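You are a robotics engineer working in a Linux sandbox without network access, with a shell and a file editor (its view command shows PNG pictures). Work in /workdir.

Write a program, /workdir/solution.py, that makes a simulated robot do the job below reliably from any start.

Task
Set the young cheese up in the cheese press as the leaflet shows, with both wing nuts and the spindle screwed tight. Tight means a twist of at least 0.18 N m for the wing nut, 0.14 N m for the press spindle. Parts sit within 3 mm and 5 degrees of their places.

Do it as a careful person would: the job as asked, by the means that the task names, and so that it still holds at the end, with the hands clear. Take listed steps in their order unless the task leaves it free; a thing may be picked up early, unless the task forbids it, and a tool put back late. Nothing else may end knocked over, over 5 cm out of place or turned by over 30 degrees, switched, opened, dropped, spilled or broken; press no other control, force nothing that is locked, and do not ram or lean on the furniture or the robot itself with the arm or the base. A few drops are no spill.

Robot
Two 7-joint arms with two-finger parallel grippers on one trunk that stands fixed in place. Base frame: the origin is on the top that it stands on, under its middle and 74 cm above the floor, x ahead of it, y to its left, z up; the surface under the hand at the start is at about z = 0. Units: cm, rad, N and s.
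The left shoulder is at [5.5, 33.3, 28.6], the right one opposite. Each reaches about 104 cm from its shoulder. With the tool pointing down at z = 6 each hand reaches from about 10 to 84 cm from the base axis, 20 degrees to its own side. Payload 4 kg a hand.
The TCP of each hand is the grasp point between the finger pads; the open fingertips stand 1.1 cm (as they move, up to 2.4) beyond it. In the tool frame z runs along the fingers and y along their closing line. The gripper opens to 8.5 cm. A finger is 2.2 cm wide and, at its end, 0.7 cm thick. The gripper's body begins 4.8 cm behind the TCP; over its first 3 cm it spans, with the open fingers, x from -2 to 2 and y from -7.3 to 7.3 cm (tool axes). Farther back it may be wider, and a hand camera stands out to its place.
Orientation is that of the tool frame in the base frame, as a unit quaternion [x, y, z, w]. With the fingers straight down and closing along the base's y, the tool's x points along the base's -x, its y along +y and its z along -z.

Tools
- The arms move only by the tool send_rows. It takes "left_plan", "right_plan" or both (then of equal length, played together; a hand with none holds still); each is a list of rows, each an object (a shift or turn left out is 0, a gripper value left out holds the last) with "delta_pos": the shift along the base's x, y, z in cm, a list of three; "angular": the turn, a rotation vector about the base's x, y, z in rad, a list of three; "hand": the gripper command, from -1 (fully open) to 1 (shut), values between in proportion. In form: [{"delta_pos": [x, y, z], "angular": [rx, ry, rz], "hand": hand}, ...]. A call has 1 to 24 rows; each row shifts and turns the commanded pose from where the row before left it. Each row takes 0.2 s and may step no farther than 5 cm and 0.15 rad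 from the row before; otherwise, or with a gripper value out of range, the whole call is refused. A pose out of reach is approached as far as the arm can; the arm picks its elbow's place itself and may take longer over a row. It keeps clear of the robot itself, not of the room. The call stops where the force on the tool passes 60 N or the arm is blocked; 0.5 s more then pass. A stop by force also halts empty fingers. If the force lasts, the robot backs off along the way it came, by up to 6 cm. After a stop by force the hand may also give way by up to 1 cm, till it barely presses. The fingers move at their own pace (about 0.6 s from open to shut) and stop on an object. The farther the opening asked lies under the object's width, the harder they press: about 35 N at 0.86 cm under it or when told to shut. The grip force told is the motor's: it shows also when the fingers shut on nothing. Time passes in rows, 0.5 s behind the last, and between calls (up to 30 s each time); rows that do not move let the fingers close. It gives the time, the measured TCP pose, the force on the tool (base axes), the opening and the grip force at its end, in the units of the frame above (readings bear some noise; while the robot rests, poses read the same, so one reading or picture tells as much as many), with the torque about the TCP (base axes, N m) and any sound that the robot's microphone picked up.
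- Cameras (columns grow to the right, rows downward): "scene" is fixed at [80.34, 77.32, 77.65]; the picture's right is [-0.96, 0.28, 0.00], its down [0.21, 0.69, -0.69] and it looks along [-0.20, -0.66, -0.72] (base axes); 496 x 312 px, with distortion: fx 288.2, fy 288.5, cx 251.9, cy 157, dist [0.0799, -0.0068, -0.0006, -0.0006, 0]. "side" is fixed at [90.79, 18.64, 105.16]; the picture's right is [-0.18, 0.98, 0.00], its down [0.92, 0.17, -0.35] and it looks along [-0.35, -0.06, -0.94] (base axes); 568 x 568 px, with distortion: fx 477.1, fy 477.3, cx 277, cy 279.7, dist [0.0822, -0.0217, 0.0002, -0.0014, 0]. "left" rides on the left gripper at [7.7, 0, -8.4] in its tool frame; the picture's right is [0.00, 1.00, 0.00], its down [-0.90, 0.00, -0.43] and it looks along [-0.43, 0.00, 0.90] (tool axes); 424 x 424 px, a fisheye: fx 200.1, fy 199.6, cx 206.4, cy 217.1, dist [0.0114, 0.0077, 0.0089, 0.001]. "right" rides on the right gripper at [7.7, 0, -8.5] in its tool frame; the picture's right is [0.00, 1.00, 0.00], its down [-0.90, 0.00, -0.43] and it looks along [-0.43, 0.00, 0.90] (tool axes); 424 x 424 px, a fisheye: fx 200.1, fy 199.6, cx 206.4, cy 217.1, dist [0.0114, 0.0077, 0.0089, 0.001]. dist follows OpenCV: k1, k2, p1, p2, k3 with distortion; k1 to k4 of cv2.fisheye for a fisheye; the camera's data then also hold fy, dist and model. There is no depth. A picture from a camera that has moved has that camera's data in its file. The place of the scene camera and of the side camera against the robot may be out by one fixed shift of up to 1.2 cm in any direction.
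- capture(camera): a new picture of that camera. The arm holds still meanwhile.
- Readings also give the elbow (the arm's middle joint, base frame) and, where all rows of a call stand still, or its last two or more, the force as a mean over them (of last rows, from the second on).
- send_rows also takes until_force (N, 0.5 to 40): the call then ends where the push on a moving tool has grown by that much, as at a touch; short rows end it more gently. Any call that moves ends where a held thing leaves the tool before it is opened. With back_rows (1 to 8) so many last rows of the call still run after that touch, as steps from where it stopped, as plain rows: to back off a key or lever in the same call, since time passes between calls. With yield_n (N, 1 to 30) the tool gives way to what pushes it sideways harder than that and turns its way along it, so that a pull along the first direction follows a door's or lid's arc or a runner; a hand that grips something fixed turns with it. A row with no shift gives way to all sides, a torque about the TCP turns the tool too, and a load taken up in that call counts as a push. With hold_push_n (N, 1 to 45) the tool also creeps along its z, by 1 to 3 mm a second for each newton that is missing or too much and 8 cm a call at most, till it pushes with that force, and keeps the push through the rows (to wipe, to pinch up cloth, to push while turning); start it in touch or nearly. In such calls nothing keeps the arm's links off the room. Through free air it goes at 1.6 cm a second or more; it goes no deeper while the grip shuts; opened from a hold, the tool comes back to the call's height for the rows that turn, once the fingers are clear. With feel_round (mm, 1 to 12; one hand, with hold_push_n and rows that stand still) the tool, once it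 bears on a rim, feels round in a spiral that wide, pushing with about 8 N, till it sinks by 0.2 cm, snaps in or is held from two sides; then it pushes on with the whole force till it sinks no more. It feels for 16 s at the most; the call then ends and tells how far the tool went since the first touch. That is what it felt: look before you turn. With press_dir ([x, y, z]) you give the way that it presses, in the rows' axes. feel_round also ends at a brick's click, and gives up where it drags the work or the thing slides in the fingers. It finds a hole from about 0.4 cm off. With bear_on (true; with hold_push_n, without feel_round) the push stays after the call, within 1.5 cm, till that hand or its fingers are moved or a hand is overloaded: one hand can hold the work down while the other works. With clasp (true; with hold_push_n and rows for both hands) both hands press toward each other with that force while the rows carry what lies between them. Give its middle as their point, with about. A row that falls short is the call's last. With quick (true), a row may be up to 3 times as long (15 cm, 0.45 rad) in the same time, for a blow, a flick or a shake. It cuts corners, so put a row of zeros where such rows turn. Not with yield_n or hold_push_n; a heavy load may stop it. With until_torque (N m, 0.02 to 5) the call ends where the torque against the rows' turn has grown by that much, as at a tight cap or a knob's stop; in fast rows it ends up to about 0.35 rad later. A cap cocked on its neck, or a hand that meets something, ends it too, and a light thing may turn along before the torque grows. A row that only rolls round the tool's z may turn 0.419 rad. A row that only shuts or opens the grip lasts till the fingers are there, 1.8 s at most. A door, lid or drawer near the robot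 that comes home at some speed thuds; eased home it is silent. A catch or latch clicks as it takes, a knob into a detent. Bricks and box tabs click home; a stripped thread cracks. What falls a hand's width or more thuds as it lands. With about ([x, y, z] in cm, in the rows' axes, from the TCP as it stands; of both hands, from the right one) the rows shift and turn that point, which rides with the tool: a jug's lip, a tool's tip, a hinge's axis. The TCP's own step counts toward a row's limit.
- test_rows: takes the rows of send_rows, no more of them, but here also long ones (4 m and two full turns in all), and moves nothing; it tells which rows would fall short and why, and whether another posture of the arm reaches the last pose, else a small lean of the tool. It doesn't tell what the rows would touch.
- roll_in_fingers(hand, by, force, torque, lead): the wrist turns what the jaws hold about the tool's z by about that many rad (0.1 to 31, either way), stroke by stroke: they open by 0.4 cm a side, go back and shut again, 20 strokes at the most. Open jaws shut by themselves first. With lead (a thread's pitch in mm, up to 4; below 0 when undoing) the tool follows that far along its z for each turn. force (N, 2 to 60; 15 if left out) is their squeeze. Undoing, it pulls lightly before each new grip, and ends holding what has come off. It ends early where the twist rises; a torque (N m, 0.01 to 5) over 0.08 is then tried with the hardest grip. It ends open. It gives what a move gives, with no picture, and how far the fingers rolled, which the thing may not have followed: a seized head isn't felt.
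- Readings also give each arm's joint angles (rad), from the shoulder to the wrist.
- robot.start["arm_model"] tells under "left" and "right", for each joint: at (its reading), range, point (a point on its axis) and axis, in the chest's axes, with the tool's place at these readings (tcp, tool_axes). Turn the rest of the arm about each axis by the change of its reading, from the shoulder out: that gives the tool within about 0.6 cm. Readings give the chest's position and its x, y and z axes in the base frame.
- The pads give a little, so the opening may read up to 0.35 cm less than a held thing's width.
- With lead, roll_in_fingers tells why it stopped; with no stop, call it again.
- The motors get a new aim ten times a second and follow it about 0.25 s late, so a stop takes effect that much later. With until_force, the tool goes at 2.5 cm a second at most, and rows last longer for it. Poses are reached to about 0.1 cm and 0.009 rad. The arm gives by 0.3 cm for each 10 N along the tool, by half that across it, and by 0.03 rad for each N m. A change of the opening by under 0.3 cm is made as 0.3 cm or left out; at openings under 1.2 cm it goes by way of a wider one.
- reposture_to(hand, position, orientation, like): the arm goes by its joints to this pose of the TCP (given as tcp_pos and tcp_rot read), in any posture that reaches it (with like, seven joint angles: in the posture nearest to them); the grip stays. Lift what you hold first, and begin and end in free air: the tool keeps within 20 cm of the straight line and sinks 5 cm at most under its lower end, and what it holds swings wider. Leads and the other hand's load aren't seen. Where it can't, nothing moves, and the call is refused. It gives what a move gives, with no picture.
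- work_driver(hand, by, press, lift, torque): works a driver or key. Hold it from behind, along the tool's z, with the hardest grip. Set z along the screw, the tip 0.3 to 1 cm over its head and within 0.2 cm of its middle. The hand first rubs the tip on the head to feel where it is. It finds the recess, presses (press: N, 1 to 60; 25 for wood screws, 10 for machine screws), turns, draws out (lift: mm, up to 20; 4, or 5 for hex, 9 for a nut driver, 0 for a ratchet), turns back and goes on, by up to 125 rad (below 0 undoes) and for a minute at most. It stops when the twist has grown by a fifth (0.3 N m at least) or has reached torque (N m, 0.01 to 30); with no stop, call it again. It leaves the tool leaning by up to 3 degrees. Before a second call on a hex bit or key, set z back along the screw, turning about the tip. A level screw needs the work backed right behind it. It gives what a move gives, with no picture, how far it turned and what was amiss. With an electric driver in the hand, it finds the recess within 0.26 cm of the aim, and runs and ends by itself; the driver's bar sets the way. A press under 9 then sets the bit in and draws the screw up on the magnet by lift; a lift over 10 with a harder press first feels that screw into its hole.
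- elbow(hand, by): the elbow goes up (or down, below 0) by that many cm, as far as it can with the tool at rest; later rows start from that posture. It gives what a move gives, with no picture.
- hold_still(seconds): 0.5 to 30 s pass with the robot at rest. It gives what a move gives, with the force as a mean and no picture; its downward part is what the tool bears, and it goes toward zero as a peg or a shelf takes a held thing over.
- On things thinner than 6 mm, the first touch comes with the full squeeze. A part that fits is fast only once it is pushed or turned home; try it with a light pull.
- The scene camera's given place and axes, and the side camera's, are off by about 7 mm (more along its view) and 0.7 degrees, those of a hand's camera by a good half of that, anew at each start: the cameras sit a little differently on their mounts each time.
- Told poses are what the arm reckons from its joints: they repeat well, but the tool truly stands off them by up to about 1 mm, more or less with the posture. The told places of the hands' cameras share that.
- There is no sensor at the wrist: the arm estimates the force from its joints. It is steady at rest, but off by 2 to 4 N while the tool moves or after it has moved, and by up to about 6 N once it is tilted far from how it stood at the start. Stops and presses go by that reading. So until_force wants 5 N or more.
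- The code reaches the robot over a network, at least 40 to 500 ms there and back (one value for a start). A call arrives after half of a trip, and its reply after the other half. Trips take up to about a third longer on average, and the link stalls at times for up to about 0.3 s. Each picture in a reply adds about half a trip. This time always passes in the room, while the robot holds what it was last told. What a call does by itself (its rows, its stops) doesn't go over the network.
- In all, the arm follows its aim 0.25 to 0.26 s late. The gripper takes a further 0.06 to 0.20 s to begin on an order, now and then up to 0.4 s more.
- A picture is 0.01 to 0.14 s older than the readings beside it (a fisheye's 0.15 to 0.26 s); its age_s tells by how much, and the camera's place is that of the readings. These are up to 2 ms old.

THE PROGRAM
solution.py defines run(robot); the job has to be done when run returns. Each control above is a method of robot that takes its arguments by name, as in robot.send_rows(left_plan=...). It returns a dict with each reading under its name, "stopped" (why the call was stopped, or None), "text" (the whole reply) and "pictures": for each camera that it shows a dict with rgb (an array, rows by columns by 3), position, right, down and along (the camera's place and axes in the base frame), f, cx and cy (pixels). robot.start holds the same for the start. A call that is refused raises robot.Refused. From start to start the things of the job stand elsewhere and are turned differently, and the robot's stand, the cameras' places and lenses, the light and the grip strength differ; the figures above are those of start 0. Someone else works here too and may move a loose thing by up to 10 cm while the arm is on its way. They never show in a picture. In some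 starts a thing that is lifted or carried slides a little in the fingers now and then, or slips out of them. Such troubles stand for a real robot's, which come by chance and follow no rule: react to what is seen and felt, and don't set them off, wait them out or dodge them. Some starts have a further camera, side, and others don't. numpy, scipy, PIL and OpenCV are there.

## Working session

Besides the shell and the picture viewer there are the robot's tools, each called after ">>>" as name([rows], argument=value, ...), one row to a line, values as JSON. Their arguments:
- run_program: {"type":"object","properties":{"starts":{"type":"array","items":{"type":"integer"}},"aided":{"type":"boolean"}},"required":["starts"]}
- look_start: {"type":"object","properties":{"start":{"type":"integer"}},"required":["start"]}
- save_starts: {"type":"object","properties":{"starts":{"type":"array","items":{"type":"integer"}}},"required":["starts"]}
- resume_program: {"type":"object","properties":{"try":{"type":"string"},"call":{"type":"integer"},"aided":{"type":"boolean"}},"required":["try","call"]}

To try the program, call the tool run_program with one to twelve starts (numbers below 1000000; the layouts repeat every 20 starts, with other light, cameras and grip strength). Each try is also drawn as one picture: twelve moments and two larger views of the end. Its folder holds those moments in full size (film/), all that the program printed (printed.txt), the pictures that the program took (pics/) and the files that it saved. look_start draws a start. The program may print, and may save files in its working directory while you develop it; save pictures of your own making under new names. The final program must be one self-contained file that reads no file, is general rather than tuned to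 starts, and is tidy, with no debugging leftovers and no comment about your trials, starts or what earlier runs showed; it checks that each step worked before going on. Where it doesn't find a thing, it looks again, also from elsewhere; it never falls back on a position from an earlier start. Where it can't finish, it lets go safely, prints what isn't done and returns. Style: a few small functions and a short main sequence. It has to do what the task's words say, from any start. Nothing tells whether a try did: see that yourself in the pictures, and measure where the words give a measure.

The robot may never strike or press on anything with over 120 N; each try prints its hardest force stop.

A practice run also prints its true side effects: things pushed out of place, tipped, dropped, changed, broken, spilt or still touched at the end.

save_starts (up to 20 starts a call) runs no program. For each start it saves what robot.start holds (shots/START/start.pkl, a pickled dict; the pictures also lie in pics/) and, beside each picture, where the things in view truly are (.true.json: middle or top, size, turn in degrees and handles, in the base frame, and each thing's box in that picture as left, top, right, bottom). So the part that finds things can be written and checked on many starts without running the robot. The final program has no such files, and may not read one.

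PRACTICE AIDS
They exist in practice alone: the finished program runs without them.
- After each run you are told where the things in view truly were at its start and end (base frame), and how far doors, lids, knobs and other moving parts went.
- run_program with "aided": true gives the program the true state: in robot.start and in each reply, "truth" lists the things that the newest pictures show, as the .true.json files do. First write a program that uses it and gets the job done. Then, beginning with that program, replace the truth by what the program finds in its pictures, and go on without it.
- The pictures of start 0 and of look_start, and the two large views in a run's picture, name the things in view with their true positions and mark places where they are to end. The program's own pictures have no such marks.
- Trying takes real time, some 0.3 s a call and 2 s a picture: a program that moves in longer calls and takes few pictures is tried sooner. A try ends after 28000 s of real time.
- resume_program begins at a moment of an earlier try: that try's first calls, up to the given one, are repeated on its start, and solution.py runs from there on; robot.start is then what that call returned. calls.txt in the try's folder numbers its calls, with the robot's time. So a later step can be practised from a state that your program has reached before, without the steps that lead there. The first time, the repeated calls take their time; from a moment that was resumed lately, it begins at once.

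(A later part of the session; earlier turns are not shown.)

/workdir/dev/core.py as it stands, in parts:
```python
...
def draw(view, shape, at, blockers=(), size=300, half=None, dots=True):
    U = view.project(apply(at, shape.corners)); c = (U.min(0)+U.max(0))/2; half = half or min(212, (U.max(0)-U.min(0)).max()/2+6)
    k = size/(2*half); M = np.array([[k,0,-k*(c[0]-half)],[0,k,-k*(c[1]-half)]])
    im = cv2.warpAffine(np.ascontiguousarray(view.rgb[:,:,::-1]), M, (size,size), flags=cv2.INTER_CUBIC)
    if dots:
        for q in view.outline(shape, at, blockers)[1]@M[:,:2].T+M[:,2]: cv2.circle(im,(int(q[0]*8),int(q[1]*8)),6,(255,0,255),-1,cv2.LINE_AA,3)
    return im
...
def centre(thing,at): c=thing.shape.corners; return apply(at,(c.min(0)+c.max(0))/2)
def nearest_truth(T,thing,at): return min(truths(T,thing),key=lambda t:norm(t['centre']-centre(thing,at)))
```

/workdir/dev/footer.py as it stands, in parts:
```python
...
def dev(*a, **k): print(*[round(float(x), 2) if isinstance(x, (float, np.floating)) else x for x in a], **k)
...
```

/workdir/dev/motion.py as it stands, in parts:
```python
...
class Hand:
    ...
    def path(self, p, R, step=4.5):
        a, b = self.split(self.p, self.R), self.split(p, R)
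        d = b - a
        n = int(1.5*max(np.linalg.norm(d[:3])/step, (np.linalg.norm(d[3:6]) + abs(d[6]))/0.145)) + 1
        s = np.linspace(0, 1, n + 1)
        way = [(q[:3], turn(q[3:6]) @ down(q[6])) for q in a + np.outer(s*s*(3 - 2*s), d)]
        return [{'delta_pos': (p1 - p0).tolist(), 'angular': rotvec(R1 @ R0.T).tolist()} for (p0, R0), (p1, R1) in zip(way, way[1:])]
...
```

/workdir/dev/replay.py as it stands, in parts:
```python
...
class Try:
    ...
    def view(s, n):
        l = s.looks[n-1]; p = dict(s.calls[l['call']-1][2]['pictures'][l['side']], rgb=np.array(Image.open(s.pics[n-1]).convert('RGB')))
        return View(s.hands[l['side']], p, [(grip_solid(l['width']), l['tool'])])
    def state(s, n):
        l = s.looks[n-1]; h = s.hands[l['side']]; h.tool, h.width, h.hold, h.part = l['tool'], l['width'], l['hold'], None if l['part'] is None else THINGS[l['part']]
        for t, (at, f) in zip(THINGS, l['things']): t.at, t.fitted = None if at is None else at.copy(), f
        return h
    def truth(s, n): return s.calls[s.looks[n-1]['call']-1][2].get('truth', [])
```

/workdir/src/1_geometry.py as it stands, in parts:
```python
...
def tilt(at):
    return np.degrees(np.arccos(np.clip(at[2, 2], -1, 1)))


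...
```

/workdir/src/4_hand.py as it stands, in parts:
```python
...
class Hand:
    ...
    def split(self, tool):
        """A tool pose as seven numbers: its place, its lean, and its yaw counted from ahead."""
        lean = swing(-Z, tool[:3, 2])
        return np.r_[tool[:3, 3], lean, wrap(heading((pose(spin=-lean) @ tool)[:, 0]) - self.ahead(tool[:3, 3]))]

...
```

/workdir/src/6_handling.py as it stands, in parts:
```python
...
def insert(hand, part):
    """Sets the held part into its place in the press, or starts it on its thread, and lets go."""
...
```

>>> run_program(starts=[60,61,62,63,65,66,70,71,74,79], aided=true)

```text
start 60: the program ran to its end; ended at 2359 s after 1129 calls; force stops 0; side effects: none; picture: runs/027_start60/film.png
truly, at the start (base frame, cm): cheese press middle [44.3, 12.9, 7.5], turned -97.0 degrees; draining disc middle [60.3, -13.8, 2.0], turned 86.0 degrees; cheese mould middle [69.7, -11.5, 3.3], turned -109.0 degrees; young cheese middle [48.6, -9.5, 3.0], turned -32.0 degrees; wooden follower middle [40.5, -23.0, 2.8], turned 67.0 degrees; crossbar middle [61.4, 37.6, 1.6], turned -86.0 degrees; press spindle middle [47.5, 46.1, 3.3], turned -72.0 degrees; wing nut middle [52.9, 29.5, 1.9], turned 43.0 degrees; wing nut middle [58.3, 52.0, 1.9], turned -108.0 degrees; mould parts board middle [52.4, -19.3, 0.8], turned 86.0 degrees; spindle parts board middle [52.1, 39.6, 1.9], turned 87.0 degrees
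truly, at the end (base frame, cm): cheese press middle [44.1, 12.9, 7.5], turned -98.0 degrees; draining disc middle [44.1, 12.8, 2.2], turned 104.0 degrees; cheese mould middle [44.1, 12.9, 5.4], turned -154.0 degrees; young cheese middle [44.0, 12.7, 4.8], turned 48.0 degrees; wooden follower middle [44.1, 12.9, 8.9], turned 105.0 degrees; crossbar middle [44.2, 12.9, 13.0], turned -98.0 degrees; press spindle middle [47.9, 45.9, 3.1], turned 15.0 degrees; wing nut middle [50.9, 24.0, 0.9], turned 41.0 degrees; wing nut middle [43.2, 5.9, 14.8], turned 20.0 degrees; spindle parts board middle [51.3, 38.9, 1.9], turned 85.0 degrees; mould parts board middle [52.4, -19.3, 0.8], turned 86.0 degrees; kitchen door lever middle [22.9, -69.4, 28.1], turned to -0.0 degrees (shut 0.0, open 40.0); cheese press leaflet middle [24.8, 7.6, 13.3], turned 92.0 degrees
truly, parts that move: kitchen door lever turns from 0 (shut) to 40 (open) degrees: -0 at the start, -0 to -0 on the way, -0 at the end
Trying the mould again: DROP
Trying the mould again: the mould slipped out of the fingers
Trying the cheese again: DROP
Trying the crossbar again: the crossbar does not sit right in the fingers
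Trying the wing nut again: DROP
Trying the wing nut again: DROP
Trying the wing nut again: row 1 steps farther than a row can; nothing moved
Trying the wing nut again: DROP
Trying the wing nut again: the hand met something on its way to the wing nut
Trying the wing nut again: the fingers read 1.8 cm on the wing nut
Trying the wing nut again: the hand met something on its way to the wing nut
Trying the wing nut again: the hand met something on its way to the wing nut
Trying the wing nut again: the hand met something on its way to the wing nut
Trying the wing nut again: the hand met something on its way to the wing nut
Trying the wing nut again: the wing nut cannot be gripped properly as it lies
Trying the wing nut again: the hand met something on its way to the wing nut
Trying the wing nut again: the hand met something on its way to the wing nut
Trying the wing nut again: the fingers read 1.8 cm on the wing nut
Trying the wing nut again: the fingers read 1.8 cm on the wing nut
Trying the wing nut again: the fingers read 2.08 cm on the wing nut
Trying the wing nut again: the fingers read 2.12 cm on the wing nut
Gave up: the wing nut could not be fitted. Not done: wing nut, spindle
calls 1129 shots 221 real 3084 cpu 93 mem 293

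start 61: the program ran to its end; ended at 5140 s after 1854 calls; force stops 0; side effects: none; picture: runs/027_start61/film.png
truly, at the start (base frame, cm): cheese press middle [44.2, 12.2, 7.5], turned 16.0 degrees; draining disc middle [55.0, -9.3, 2.0], turned 98.0 degrees; cheese mould middle [59.3, -16.9, 3.6], turned -80.0 degrees; young cheese middle [43.4, -18.7, 3.0], turned 17.0 degrees; wooden follower middle [50.0, -27.2, 2.8], turned -166.0 degrees; crossbar middle [59.6, 43.0, 1.6], turned 70.0 degrees; press spindle middle [44.1, 46.4, 3.3], turned 14.0 degrees; wing nut middle [44.0, 28.4, 1.9], turned -123.0 degrees; wing nut middle [49.9, 52.4, 1.1], turned 29.0 degrees; spindle parts board middle [49.0, 38.5, 1.9], turned 90.0 degrees; cheese press leaflet middle [20.0, 2.7, 13.3], turned 89.0 degrees; mould parts board middle [48.3, -16.2, 0.8], turned 98.0 degrees
truly, at the end (base frame, cm): cheese press middle [44.2, 12.3, 7.5], turned 16.0 degrees; draining disc middle [44.2, 12.3, 2.2], turned -1.0 degrees; cheese mould middle [44.1, 12.3, 5.4], turned 122.0 degrees; young cheese middle [44.0, 12.4, 4.8], turned 158.0 degrees; wooden follower middle [44.2, 12.3, 8.9], turned -81.0 degrees; crossbar middle [44.3, 12.3, 13.0], turned 15.0 degrees; press spindle middle [44.3, 12.4, 14.3], turned 140.0 degrees; wing nut middle [37.5, 10.4, 14.8], turned 14.0 degrees; wing nut middle [50.9, 14.2, 14.9], turned 47.0 degrees; spindle parts board middle [49.2, 38.3, 1.9], turned 93.0 degrees; mould parts board middle [48.3, -16.2, 0.8], turned 98.0 degrees; kitchen door lever middle [17.9, -69.4, 28.1], turned to -0.0 degrees (shut 0.0, open 40.0)
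truly, parts that move: kitchen door lever turns from 0 (shut) to 40 (open) degrees: -0 at the start, -0 to -0 on the way, -0 at the end
Trying the crossbar again: DROP
Trying the crossbar again: the crossbar does not sit right in the fingers
Trying the wing nut again: the wing nut slipped out of the fingers
Trying the wing nut again: the wing nut slipped out of the fingers
Trying the wing nut again: DROP
Trying the wing nut again: DROP
Trying the wing nut again: DROP
Trying the wing nut again: the wing nut cannot be gripped properly as it lies
Trying the wing nut again: the fingers read 1.65 cm on the wing nut
Trying the spindle again: the spindle does not sit right in the fingers
Trying the spindle again: DROP
Gave up: the spindle could not be fitted. Not done: spindle
calls 1854 shots 251 real 10399 cpu 81 mem 291

start 62: the program ran to its end; ended at 2017 s after 980 calls; force stops 0; side effects: none; picture: runs/027_start62/film.png
truly, at the start (base frame, cm): cheese press middle [44.0, -1.7, 7.5], turned 82.0 degrees; draining disc middle [59.5, -27.7, 2.0], turned 94.0 degrees; cheese mould middle [65.1, -45.9, 3.6], turned -12.0 degrees; young cheese middle [45.5, -31.9, 3.0], turned 143.0 degrees; wooden follower middle [54.8, -38.7, 2.8], turned -8.0 degrees; crossbar middle [63.6, 32.5, 1.6], turned -126.0 degrees; press spindle middle [47.2, 31.7, 3.3], turned 52.0 degrees; wing nut middle [45.9, 14.7, 1.9], turned -154.0 degrees; wing nut middle [48.8, 39.6, 0.8], turned 22.0 degrees; cheese press leaflet middle [25.0, -6.0, 13.3], turned 90.0 degrees; spindle parts board middle [54.0, 23.5, 1.9], turned 90.0 degrees; mould parts board middle [52.5, -34.2, 0.8], turned 94.0 degrees
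truly, at the end (base frame, cm): cheese press middle [44.0, -1.7, 7.5], turned 82.0 degrees; draining disc middle [44.0, -1.6, 2.2], turned 49.0 degrees; cheese mould middle [44.0, -1.7, 5.4], turned 37.0 degrees; young cheese middle [44.1, -1.7, 4.8], turned 176.0 degrees; wooden follower middle [44.0, -1.7, 8.9], turned 27.0 degrees; crossbar middle [44.1, -1.6, 13.0], turned 82.0 degrees; press spindle middle [48.0, 31.7, 3.1], turned -37.0 degrees; wing nut middle [46.0, 15.3, 1.9], turned -154.0 degrees; wing nut middle [58.4, 27.5, 1.7], turned -80.0 degrees; mould parts board middle [52.5, -34.2, 0.8], turned 94.0 degrees; spindle parts board middle [54.1, 24.1, 1.9], turned 90.0 degrees
Trying the draining disc again: DROP
Trying the wing nut again: DROP
Trying the wing nut again: the wing nut cannot be gripped properly as it lies
Trying the wing nut again: DROP
Trying the wing nut again: the wing nut cannot be gripped properly as it lies
Trying the wing nut again: the wing nut cannot be gripped properly as it lies
Trying the wing nut again: the wing nut cannot be gripped properly as it lies
Trying the wing nut again: the wing nut cannot be gripped properly as it lies
Trying the wing nut again: the wing nut cannot be gripped properly as it lies
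Trying the wing nut again: the wing nut cannot be gripped properly as it lies
Trying the wing nut again: the wing nut cannot be gripped properly as it lies
Trying the wing nut again: the wing nut cannot be gripped properly as it lies
Trying the wing nut again: the wing nut cannot be gripped properly as it lies
Trying the wing nut again: the wing nut cannot be gripped properly as it lies
Trying the wing nut again: the fingers read 2.76 cm on the wing nut
Gave up: the wing nut could not be fitted. Not done: wing nut, wing nut, spindle
calls 980 shots 190 real 2821 cpu 86 mem 283

start 63: the program ran to its end; ended at 1885 s after 802 calls; force stops 0; side effects: none; picture: runs/027_start63/film.png
truly, at the start (base frame, cm): cheese press middle [49.7, -3.6, 7.5], turned -46.0 degrees; draining disc middle [61.5, -29.5, 2.0], turned 90.0 degrees; cheese mould middle [66.5, -43.8, 3.6], turned 168.0 degrees; young cheese middle [48.2, -20.4, 2.6], turned -107.0 degrees; wooden follower middle [41.8, -41.7, 2.8], turned -18.0 degrees; crossbar middle [64.9, 33.1, 1.6], turned -109.0 degrees; press spindle middle [45.9, 24.3, 4.7], turned 93.0 degrees; wing nut middle [51.2, 17.2, 1.9], turned 12.0 degrees; wing nut middle [52.0, 25.9, 1.9], turned -120.0 degrees; mould parts board middle [54.0, -35.5, 0.8], turned 90.0 degrees; cheese press leaflet middle [27.0, -10.1, 13.3], turned 89.0 degrees; spindle parts board middle [54.4, 24.8, 1.9], turned 93.0 degrees
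truly, at the end (base frame, cm): cheese press middle [49.7, -3.6, 7.5], turned -46.0 degrees; draining disc middle [57.7, -19.2, 0.4], turned 70.0 degrees; cheese mould middle [66.6, -43.7, 3.6], turned 167.0 degrees; young cheese middle [48.3, -20.3, 2.6], turned -106.0 degrees; wooden follower middle [41.9, -41.5, 2.8], turned -19.0 degrees; crossbar middle [64.9, 33.1, 1.6], turned -109.0 degrees; press spindle middle [45.9, 24.3, 4.7], turned 93.0 degrees; wing nut middle [51.2, 17.2, 1.9], turned 12.0 degrees; wing nut middle [52.0, 25.9, 1.9], turned -120.0 degrees; mould parts board middle [54.2, -35.1, 0.8], turned 90.0 degrees; spindle parts board middle [54.4, 24.8, 1.9], turned 93.0 degrees; cheese press leaflet middle [27.0, -10.1, 13.3], turned 89.0 degrees
Trying the draining disc again: the draining disc slipped out of the fingers
Trying the draining disc again: the draining disc does not sit right in the fingers
Trying the draining disc again: the draining disc does not sit right in the fingers
Trying the draining disc again: the draining disc does not sit right in the fingers
Trying the draining disc again: the draining disc does not sit right in the fingers
Trying the draining disc again: the draining disc does not sit right in the fingers
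Trying the draining disc again: the draining disc does not sit right in the fingers
Trying the draining disc again: the draining disc does not sit right in the fingers
Trying the draining disc again: the draining disc does not sit right in the fingers
Trying the draining disc again: the draining disc does not sit right in the fingers
Trying the draining disc again: the draining disc does not sit right in the fingers
Trying the draining disc again: the draining disc does not sit right in the fingers
Trying the draining disc again: the draining disc does not sit right in the fingers
Trying the draining disc again: the draining disc does not sit right in the fingers
Gave up: the draining disc could not be fitted. Not done: draining disc, mould, cheese, follower, crossbar, wing nut, wing nut, sp
calls 802 shots 164 real 2394 cpu 68 mem 283

start 65: the program ran to its end; ended at 2431 s after 1243 calls; force stops 0; side effects: none; picture: runs/027_start65/film.png
truly, at the start (base frame, cm): cheese press middle [44.4, 1.2, 7.5], turned 167.0 degrees; draining disc middle [56.3, -18.1, 2.0], turned 88.0 degrees; cheese mould middle [62.4, -36.7, 3.3], turned -66.0 degrees; young cheese middle [46.2, -15.0, 3.0], turned -36.0 degrees; wooden follower middle [56.0, -26.4, 2.8], turned 61.0 degrees; crossbar middle [55.6, 47.2, 1.6], turned 101.0 degrees; press spindle middle [41.3, 38.4, 3.3], turned 167.0 degrees; wing nut middle [49.2, 18.3, 1.1], turned 2.0 degrees; wing nut middle [50.1, 43.0, 1.9], turned 98.0 degrees; mould parts board middle [48.6, -23.9, 0.8], turned 88.0 degrees; spindle parts board middle [48.9, 34.4, 1.9], turned 91.0 degrees; cheese press leaflet middle [19.7, -0.8, 13.3], turned 93.0 degrees
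truly, at the end (base frame, cm): cheese press middle [44.3, 1.2, 7.5], turned 167.0 degrees; draining disc middle [44.4, 1.1, 2.2], turned 14.0 degrees; cheese mould middle [44.5, 1.1, 5.4], turned 0.0 degrees; young cheese middle [44.4, 1.1, 4.8], turned -22.0 degrees; wooden follower middle [44.5, 1.2, 8.9], turned 103.0 degrees; crossbar middle [44.3, 1.1, 13.0], turned -13.0 degrees; press spindle middle [40.9, 37.3, 3.1], turned -104.0 degrees; wing nut middle [51.2, -0.5, 14.8], turned 17.0 degrees; wing nut middle [37.5, 2.8, 15.5], turned 137.0 degrees; spindle parts board middle [48.6, 34.0, 1.9], turned 90.0 degrees; mould parts board middle [48.6, -23.9, 0.8], turned 88.0 degrees; kitchen door lever middle [17.9, -74.4, 28.1], turned to -0.0 degrees (shut 0.0, open 40.0)
truly, parts that move: kitchen door lever turns from 0 (shut) to 40 (open) degrees: -0 at the start, -0 to -0 on the way, -0 at the end
Trying the draining disc again: DROP
Trying the wing nut again: DROP
Trying the wing nut again: DROP
Trying the wing nut again: the wing nut cannot be gripped properly as it lies
Trying the wing nut again: the wing nut slipped out of the fingers
Trying the wing nut again: the wing nut cannot be gripped properly as it lies
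Trying the wing nut again: DROP
Trying the wing nut again: the fingers read 1.22 cm on the wing nut
Trying the wing nut again: the wing nut cannot be gripped properly as it lies
Trying the wing nut again: the hand met something on its way to the wing nut
Trying the wing nut again: the wing nut cannot be gripped properly as it lies
Trying the wing nut again: the hand met something on its way to the wing nut
Trying the wing nut again: the wing nut cannot be gripped properly as it lies
Trying the wing nut again: the hand met something on its way to the wing nut
Trying the wing nut again: the wing nut cannot be gripped properly as it lies
Trying the wing nut again: the wing nut cannot be gripped properly as it lies
Trying the wing nut again: the wing nut slipped out of the fingers
Gave up: the wing nut could not be fitted. Not done: wing nut, spindle
calls 1243 shots 226 real 3614 cpu 90 mem 286

start 66: the program ran to its end; ended at 2642 s after 1312 calls; force stops 0; side effects: none; picture: runs/027_start66/film.png
truly, at the start (base frame, cm): cheese press middle [44.1, -7.4, 7.5], turned 77.0 degrees; draining disc middle [60.8, -28.2, 2.0], turned 103.0 degrees; cheese mould middle [67.3, -39.8, 3.6], turned -160.0 degrees; young cheese middle [58.9, -37.2, 3.0], turned -175.0 degrees; wooden follower middle [51.9, -40.8, 2.8], turned 50.0 degrees; crossbar middle [64.8, 23.9, 1.6], turned 89.0 degrees; press spindle middle [53.7, 31.4, 3.3], turned 40.0 degrees; wing nut middle [51.0, 12.8, 1.9], turned 66.0 degrees; wing nut middle [52.2, 37.0, 1.9], turned -16.0 degrees; mould parts board middle [54.9, -35.8, 0.8], turned 103.0 degrees; cheese press leaflet middle [25.0, -6.0, 13.3], turned 90.0 degrees; spindle parts board middle [55.3, 24.0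, 1.9], turned 89.0 degrees
truly, at the end (base frame, cm): cheese press middle [44.1, -7.4, 7.5], turned 77.0 degrees; draining disc middle [44.0, -7.4, 2.2], turned 94.0 degrees; cheese mould middle [44.1, -7.3, 5.4], turned -149.0 degrees; young cheese middle [44.2, -7.4, 4.8], turned -135.0 degrees; wooden follower middle [44.1, -7.4, 8.9], turned -29.0 degrees; crossbar middle [44.2, -7.4, 13.0], turned 77.0 degrees; press spindle middle [53.8, 30.4, 2.3], turned -7.0 degrees; wing nut middle [42.5, -14.2, 14.8], turned 97.0 degrees; wing nut middle [41.9, 23.2, 1.7], turned -74.0 degrees; mould parts board middle [54.9, -35.8, 0.8], turned 103.0 degrees; spindle parts board middle [55.0, 23.4, 1.9], turned 95.0 degrees
Trying the mould again: DROP
Trying the follower again: DROP
Trying the follower again: the follower does not sit right in the fingers
Trying the wing nut again: DROP
Trying the wing nut again: DROP
Trying the wing nut again: the fingers read 2.75 cm on the wing nut
Trying the wing nut again: the wing nut cannot be gripped properly as it lies
Trying the wing nut again: DROP
Trying the wing nut again: the wing nut cannot be gripped properly as it lies
Trying the wing nut again: the wing nut cannot be gripped properly as it lies
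Trying the wing nut again: the wing nut cannot be gripped properly as it lies
Trying the wing nut again: the wing nut cannot be gripped properly as it lies
Trying the wing nut again: the hand met something on its way to the wing nut
Trying the wing nut again: the wing nut cannot be gripped properly as it lies
Trying the wing nut again: the wing nut cannot be gripped properly as it lies
Trying the wing nut again: the wing nut cannot be gripped properly as it lies
Trying the wing nut again: the wing nut cannot be gripped properly as it lies
Trying the wing nut again: the wing nut cannot be gripped properly as it lies
Trying the wing nut again: the fingers read 2.09 cm on the wing nut
Trying the wing nut again: the wing nut cannot be gripped properly as it lies
Trying the wing nut again: the fingers read 2.12 cm on the wing nut
Gave up: the wing nut could not be fitted. Not done: wing nut, spindle
calls 1312 shots 247 real 3807 cpu 89 mem 290

start 70: the program ran to its end; ended at 3311 s after 1564 calls; force stops 0; side effects: none; picture: runs/027_start70/film.png
truly, at the start (base frame, cm): cheese press middle [50.5, -3.1, 7.5], turned 15.0 degrees; draining disc middle [60.8, -25.8, 2.0], turned 87.0 degrees; cheese mould middle [49.2, -34.6, 3.6], turned -73.0 degrees; young cheese middle [44.3, -23.9, 3.0], turned -137.0 degrees; wooden follower middle [42.8, -42.4, 2.8], turned 72.0 degrees; crossbar middle [62.5, 30.5, 1.6], turned -69.0 degrees; press spindle middle [47.2, 38.6, 3.3], turned 87.0 degrees; wing nut middle [53.3, 10.4, 1.1], turned 107.0 degrees; wing nut middle [53.2, 42.7, 1.3], turned -123.0 degrees; spindle parts board middle [54.0, 28.5, 1.9], turned 90.0 degrees; cheese press leaflet middle [25.1, 8.2, 13.3], turned 85.0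 degrees; mould parts board middle [52.9, -31.4, 0.8], turned 87.0 degrees
truly, at the end (base frame, cm): cheese press middle [50.5, -3.1, 7.5], turned 15.0 degrees; draining disc middle [50.5, -3.1, 2.2], turned 72.0 degrees; cheese mould middle [50.4, -3.2, 5.4], turned 5.0 degrees; young cheese middle [50.4, -3.2, 4.8], turned -127.0 degrees; wooden follower middle [50.5, -3.2, 8.9], turned 117.0 degrees; crossbar middle [50.4, -3.2, 13.0], turned 15.0 degrees; press spindle middle [50.4, -3.2, 14.3], turned -172.0 degrees; wing nut middle [43.7, -5.0, 14.8], turned -88.0 degrees; wing nut middle [57.2, -1.3, 14.8], turned -81.0 degrees; mould parts board middle [52.9, -31.4, 0.8], turned 87.0 degrees; spindle parts board middle [54.4, 27.8, 1.9], turned 90.0 degrees; cheese press leaflet middle [25.1, 8.2, 13.3], turned 85.0 degrees
truly, parts that move: kitchen door lever turns from 0 (shut) to 40 (open) degrees: -0 at the start, -0 to -0 on the way, -0 at the end
Trying the draining disc again: DROP
Trying the crossbar again: DROP
Trying the crossbar again: the crossbar cannot be gripped properly as it lies
Trying the wing nut again: DROP
Trying the wing nut again: DROP
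Trying the wing nut again: the fingers read 1.48 cm on the wing nut
Trying the wing nut again: the wing nut cannot be gripped properly as it lies
Trying the wing nut again: the wing nut cannot be gripped properly as it lies
Trying the wing nut again: the wing nut slipped out of the fingers
Trying the wing nut again: DROP
Trying the wing nut again: the wing nut slipped out of the fingers
Trying the wing nut again: the hand met something on its way to the wing nut
Trying the wing nut again: the wing nut cannot be gripped properly as it lies
Trying the wing nut again: the wing nut cannot be gripped properly as it lies
Trying the wing nut again: the wing nut cannot be gripped properly as it lies
Trying the wing nut again: the hand met something on its way to the wing nut
Trying the wing nut again: the wing nut cannot be gripped properly as it lies
Trying the wing nut again: the wing nut cannot be gripped properly as it lies
Trying the wing nut again: the wing nut cannot be gripped properly as it lies
Trying the spindle again: DROP
The cheese is set up in the press.
calls 1564 shots 283 real 4951 cpu 130 mem 302

start 71: the program ran to its end; ended at 2472 s after 1148 calls; force stops 0; side effects: none; picture: runs/027_start71/film.png
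truly, at the start (base frame, cm): cheese press middle [45.7, 4.1, 7.5], turned 86.0 degrees; draining disc middle [56.5, -19.5, 2.0], turned 90.0 degrees; cheese mould middle [44.0, -39.8, 3.4], turned 69.0 degrees; young cheese middle [40.9, -11.3, 2.7], turned 135.0 degrees; wooden follower middle [38.0, -28.3, 2.8], turned -75.0 degrees; crossbar middle [58.2, 40.9, 1.6], turned 65.0 degrees; press spindle middle [36.7, 50.0, 3.9], turned 113.0 degrees; wing nut middle [53.8, 18.1, 1.1], turned 164.0 degrees; wing nut middle [45.9, 43.6, 1.9], turned 134.0 degrees; cheese press leaflet middle [19.6, 4.5, 13.3], turned 93.0 degrees; spindle parts board middle [47.6, 33.9, 1.9], turned 91.0 degrees; mould parts board middle [49.0, -25.5, 0.8], turned 90.0 degrees
truly, at the end (base frame, cm): cheese press middle [45.6, 4.1, 7.5], turned 86.0 degrees; draining disc middle [45.6, 4.1, 2.2], turned 121.0 degrees; cheese mould middle [45.7, 4.1, 5.4], turned -169.0 degrees; young cheese middle [45.8, 4.0, 4.8], turned 156.0 degrees; wooden follower middle [45.7, 4.2, 8.9], turned -47.0 degrees; crossbar middle [45.6, 4.2, 13.0], turned -94.0 degrees; press spindle middle [45.6, 4.2, 14.3], turned 108.0 degrees; wing nut middle [46.2, 11.1, 14.8], turned -149.0 degrees; wing nut middle [45.1, -2.9, 14.8], turned 98.0 degrees; spindle parts board middle [47.3, 33.1, 1.9], turned 92.0 degrees; mould parts board middle [49.0, -25.5, 0.8], turned 90.0 degrees; kitchen door lever middle [17.9, -74.4, 28.1], turned to -0.0 degrees (shut 0.0, open 40.0)
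truly, parts that move: kitchen door lever turns from 0 (shut) to 40 (open) degrees: -0 at the start, -0 to -0 on the way, -0 at the end
Trying the wing nut again: the wing nut has moved
Trying the wing nut again: DROP
Trying the wing nut again: the fingers read 1.63 cm on the wing nut
Trying the wing nut again: the wing nut cannot be gripped properly as it lies
Trying the wing nut again: DROP
Trying the wing nut again: DROP
Trying the wing nut again: the hand met something on its way to the wing nut
Trying the wing nut again: the fingers read 1.66 cm on the wing nut
Trying the wing nut again: the wing nut does not sit right in the fingers
Trying the spindle again: DROP
Trying the spindle again: the fingers read 2.05 cm on the spindle
The cheese is set up in the press.
calls 1148 shots 211 real 3759 cpu 94 mem 283

start 74: the program ran to its end; ended at 3234 s after 1454 calls; force stops 0; side effects: none; picture: runs/027_start74/film.png
truly, at the start (base frame, cm): cheese press middle [51.7, -2.3, 7.5], turned 178.0 degrees; draining disc middle [61.5, -24.5, 2.0], turned 90.0 degrees; cheese mould middle [37.4, -36.4, 3.3], turned -162.0 degrees; young cheese middle [44.1, -24.1, 3.0], turned -152.0 degrees; wooden follower middle [48.5, -40.1, 2.8], turned 39.0 degrees; crossbar middle [64.7, 33.4, 1.6], turned 124.0 degrees; press spindle middle [50.4, 40.3, 3.3], turned 51.0 degrees; wing nut middle [47.7, 9.5, 1.1], turned 164.0 degrees; wing nut middle [51.7, 31.0, 1.9], turned -31.0 degrees; cheese press leaflet middle [25.0, 11.5, 13.3], turned 85.0 degrees; spindle parts board middle [54.0, 28.5, 1.9], turned 90.0 degrees; mould parts board middle [54.0, -30.5, 0.8], turned 90.0 degrees
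truly, at the end (base frame, cm): cheese press middle [51.7, -2.3, 7.5], turned 178.0 degrees; draining disc middle [51.8, -2.3, 2.2], turned -146.0 degrees; cheese mould middle [51.7, -2.3, 5.4], turned 153.0 degrees; young cheese middle [51.7, -2.3, 4.8], turned -141.0 degrees; wooden follower middle [51.8, -2.2, 8.9], turned 79.0 degrees; crossbar middle [51.7, -2.3, 13.0], turned 178.0 degrees; press spindle middle [50.5, 40.2, 2.0], turned 8.0 degrees; wing nut middle [44.7, -2.1, 14.8], turned -166.0 degrees; wing nut middle [56.8, 27.5, 1.7], turned -178.0 degrees; mould parts board middle [54.0, -30.5, 0.8], turned 90.0 degrees; spindle parts board middle [52.6, 28.1, 1.9], turned 89.0 degrees; cheese press leaflet middle [25.9, 11.6, 13.3], turned 87.0 degrees
Trying the draining disc again: DROP
Trying the cheese again: the cheese slipped out of the fingers
Trying the follower again: DROP
Trying the wing nut again: DROP
Trying the wing nut again: the wing nut cannot be gripped properly as it lies
Trying the wing nut again: the wing nut cannot be gripped properly as it lies
Trying the wing nut again: the wing nut cannot be gripped properly as it lies
Trying the wing nut again: the wing nut cannot be gripped properly as it lies
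Trying the wing nut again: the wing nut cannot be gripped properly as it lies
Trying the wing nut again: the fingers read 1.97 cm on the wing nut
Trying the wing nut again: DROP
Trying the wing nut again: the wing nut cannot be gripped properly as it lies
Trying the wing nut again: the wing nut slipped out of the fingers
Trying the wing nut again: the fingers read 2.11 cm on the wing nut
Trying the wing nut again: the fingers read 1.99 cm on the wing nut
Trying the wing nut again: the fingers read 2.04 cm on the wing nut
Trying the wing nut again: the fingers read 1.68 cm on the wing nut
Trying the wing nut again: the wing nut cannot be gripped properly as it lies
Trying the wing nut again: the wing nut cannot be gripped properly as it lies
Trying the wing nut again: the wing nut cannot be gripped properly as it lies
Trying the wing nut again: the fingers read 1.49 cm on the wing nut
Trying the wing nut again: the wing nut cannot be gripped properly as it lies
Trying the wing nut again: the wing nut cannot be gripped properly as it lies
Trying the wing nut again: the wing nut cannot be gripped properly as it lies
Trying the wing nut again: the wing nut cannot be gripped properly as it lies
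Trying the wing nut again: the wing nut cannot be gripped properly as it lies
Gave up: the wing nut could not be fitted. Not done: wing nut, spindle
calls 1454 shots 269 real 4367 cpu 114 mem 289

start 79: the program ran to its end; ended at 1663 s after 838 calls; force stops 0; side effects: none; picture: runs/027_start79/film.png
truly, at the start (base frame, cm): cheese press middle [45.4, -3.6, 7.5], turned -1.0 degrees; draining disc middle [56.5, -29.5, 2.0], turned 90.0 degrees; cheese mould middle [34.9, -21.4, 3.3], turned -104.0 degrees; young cheese middle [46.5, -25.6, 3.0], turned -57.0 degrees; wooden follower middle [51.0, -44.9, 2.8], turned 133.0 degrees; crossbar middle [59.8, 35.8, 1.6], turned -105.0 degrees; press spindle middle [45.8, 27.8, 3.3], turned 89.0 degrees; wing nut middle [42.7, 18.7, 1.9], turned -139.0 degrees; wing nut middle [40.7, 35.0, 1.9], turned 12.0 degrees; spindle parts board middle [50.0, 25.3, 1.9], turned 92.0 degrees; cheese press leaflet middle [19.8, -6.4, 13.3], turned 91.0 degrees; mould parts board middle [49.0, -35.5, 0.8], turned 90.0 degrees
truly, at the end (base frame, cm): cheese press middle [45.4, -3.6, 7.5], turned -1.0 degrees; draining disc middle [41.0, -19.4, 0.4], turned -63.0 degrees; cheese mould middle [34.9, -21.5, 3.3], turned -103.0 degrees; young cheese middle [46.3, -25.0, 3.0], turned -60.0 degrees; wooden follower middle [50.7, -44.8, 2.8], turned 132.0 degrees; crossbar middle [59.8, 35.8, 1.6], turned -105.0 degrees; press spindle middle [45.8, 27.8, 3.3], turned 89.0 degrees; wing nut middle [42.7, 18.7, 1.9], turned -139.0 degrees; wing nut middle [40.7, 35.0, 1.9], turned 12.0 degrees; mould parts board middle [48.8, -35.4, 0.8], turned 89.0 degrees; spindle parts board middle [50.0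, 25.3, 1.9], turned 92.0 degrees
Trying the draining disc again: DROP
Trying the draining disc again: the draining disc does not sit right in the fingers
Trying the draining disc again: the draining disc does not sit right in the fingers
Trying the draining disc again: the draining disc does not sit right in the fingers
Trying the draining disc again: the draining disc does not sit right in the fingers
Trying the draining disc again: the draining disc does not sit right in the fingers
Trying the draining disc again: the draining disc does not sit right in the fingers
Trying the draining disc again: the draining disc does not sit right in the fingers
Trying the draining disc again: the draining disc does not sit right in the fingers
Trying the draining disc again: the draining disc does not sit right in the fingers
Trying the draining disc again: the draining disc does not sit right in the fingers
Trying the draining disc again: the draining disc does not sit right in the fingers
Trying the draining disc again: the draining disc does not sit right in the fingers
Trying the draining disc again: the draining disc does not sit right in the fingers
Gave up: the draining disc could not be fitted. Not done: draining disc, mould, cheese, follower, crossbar, wing nut, wing nut, sp
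calls 838 shots 175 real 2097 cpu 73 mem 283
```

```bash
cd /workdir
cat > dev/q6.py <<'E'
"""pictures at which check_hold gave up: q6.py RUN:maxcount ..."""
import sys,re; sys.path.insert(0,'dev')
from replay import *
ims=[]
for a in sys.argv[1:]:
    r,m=a.split(':'); T=Try(r); L=open(glob.glob('runs/'+r)[0]+'/dev.txt',errors='ignore').read().split('\n'); c=0
    for i,l in enumerate(L):
        if 'does not sit' in l and c<int(m):
            c+=1; n=int(re.findall(r'/(\d+)\]',L[i-2])[-1]); h=T.state(n); part=h.part or [g for g in T.hands.values() if g.part][0].part
            t=nearest_truth(T.truth(n),part,part.at)
            print(r,n,part.name,t['tilt'],round(tilt(part.at)),(np.array(t['centre'])-centre(part,part.at))@h.tool[:3,:3],L[i-2].split()[-1],L[i-1][6:],h.width)
            ims.append(np.vstack([draw(T.view(n),part.shape,part.at,size=240,half=min(110,part.shape.radius*26),dots=d) for d in (0,1)]))
cv2.imwrite('tmp/p1.png',np.hstack(ims))
E
python3 dev/q6.py 027_start63:1 027_start79:1 027_start60:1 027_start61:2 027_start66:1 027_start71:1
```

```text
027_start63 32 draining disc 0 0 [ 3.47 17.59 16.17] 0.18  [-0.14 -0.08  1.69] [-1.85 34.25  3.08] 0.45 5.44
027_start79 43 draining disc 0 0 [-14.9    7.48  16.36] 0.15  [-0.71  0.    0.59] [ 0.18 13.51 -0.27] 0.23 5.47
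027_start60 88 crossbar 0 0 [ 0.04 -0.01  0.14] 0.24  [-0.73  0.03  0.83] [ 0.23 -5.6  -0.19] 0.21 3.16
027_start61 75 crossbar 179 0 [0.07 0.01 0.03] 0.18  [-0.37  0.06  1.42] [ 0.48 34.8  -0.51] 0.29 3.15
027_start61 171 crossbar 180 1 [-0.07  0.02 -0.03] 0.13  [-0.01 -0.01  0.04] [ -1.12 -25.74   0.29] 0.22 8.53Traceback (most recent call last):
  File "/workdir/dev/q6.py", line 9, in <module>
    c+=1; n=int(re.findall(r'/(\d+)\]',L[i-2])[-1]); h=T.state(n); part=h.part or [g for g in T.hands.values() if g.part][0].part
                                                                                  ~~~~~~~~~~~~~~~~~~~~~~~~~~~~~~~~~~~~~~~^^^
IndexError: list index out of range
```

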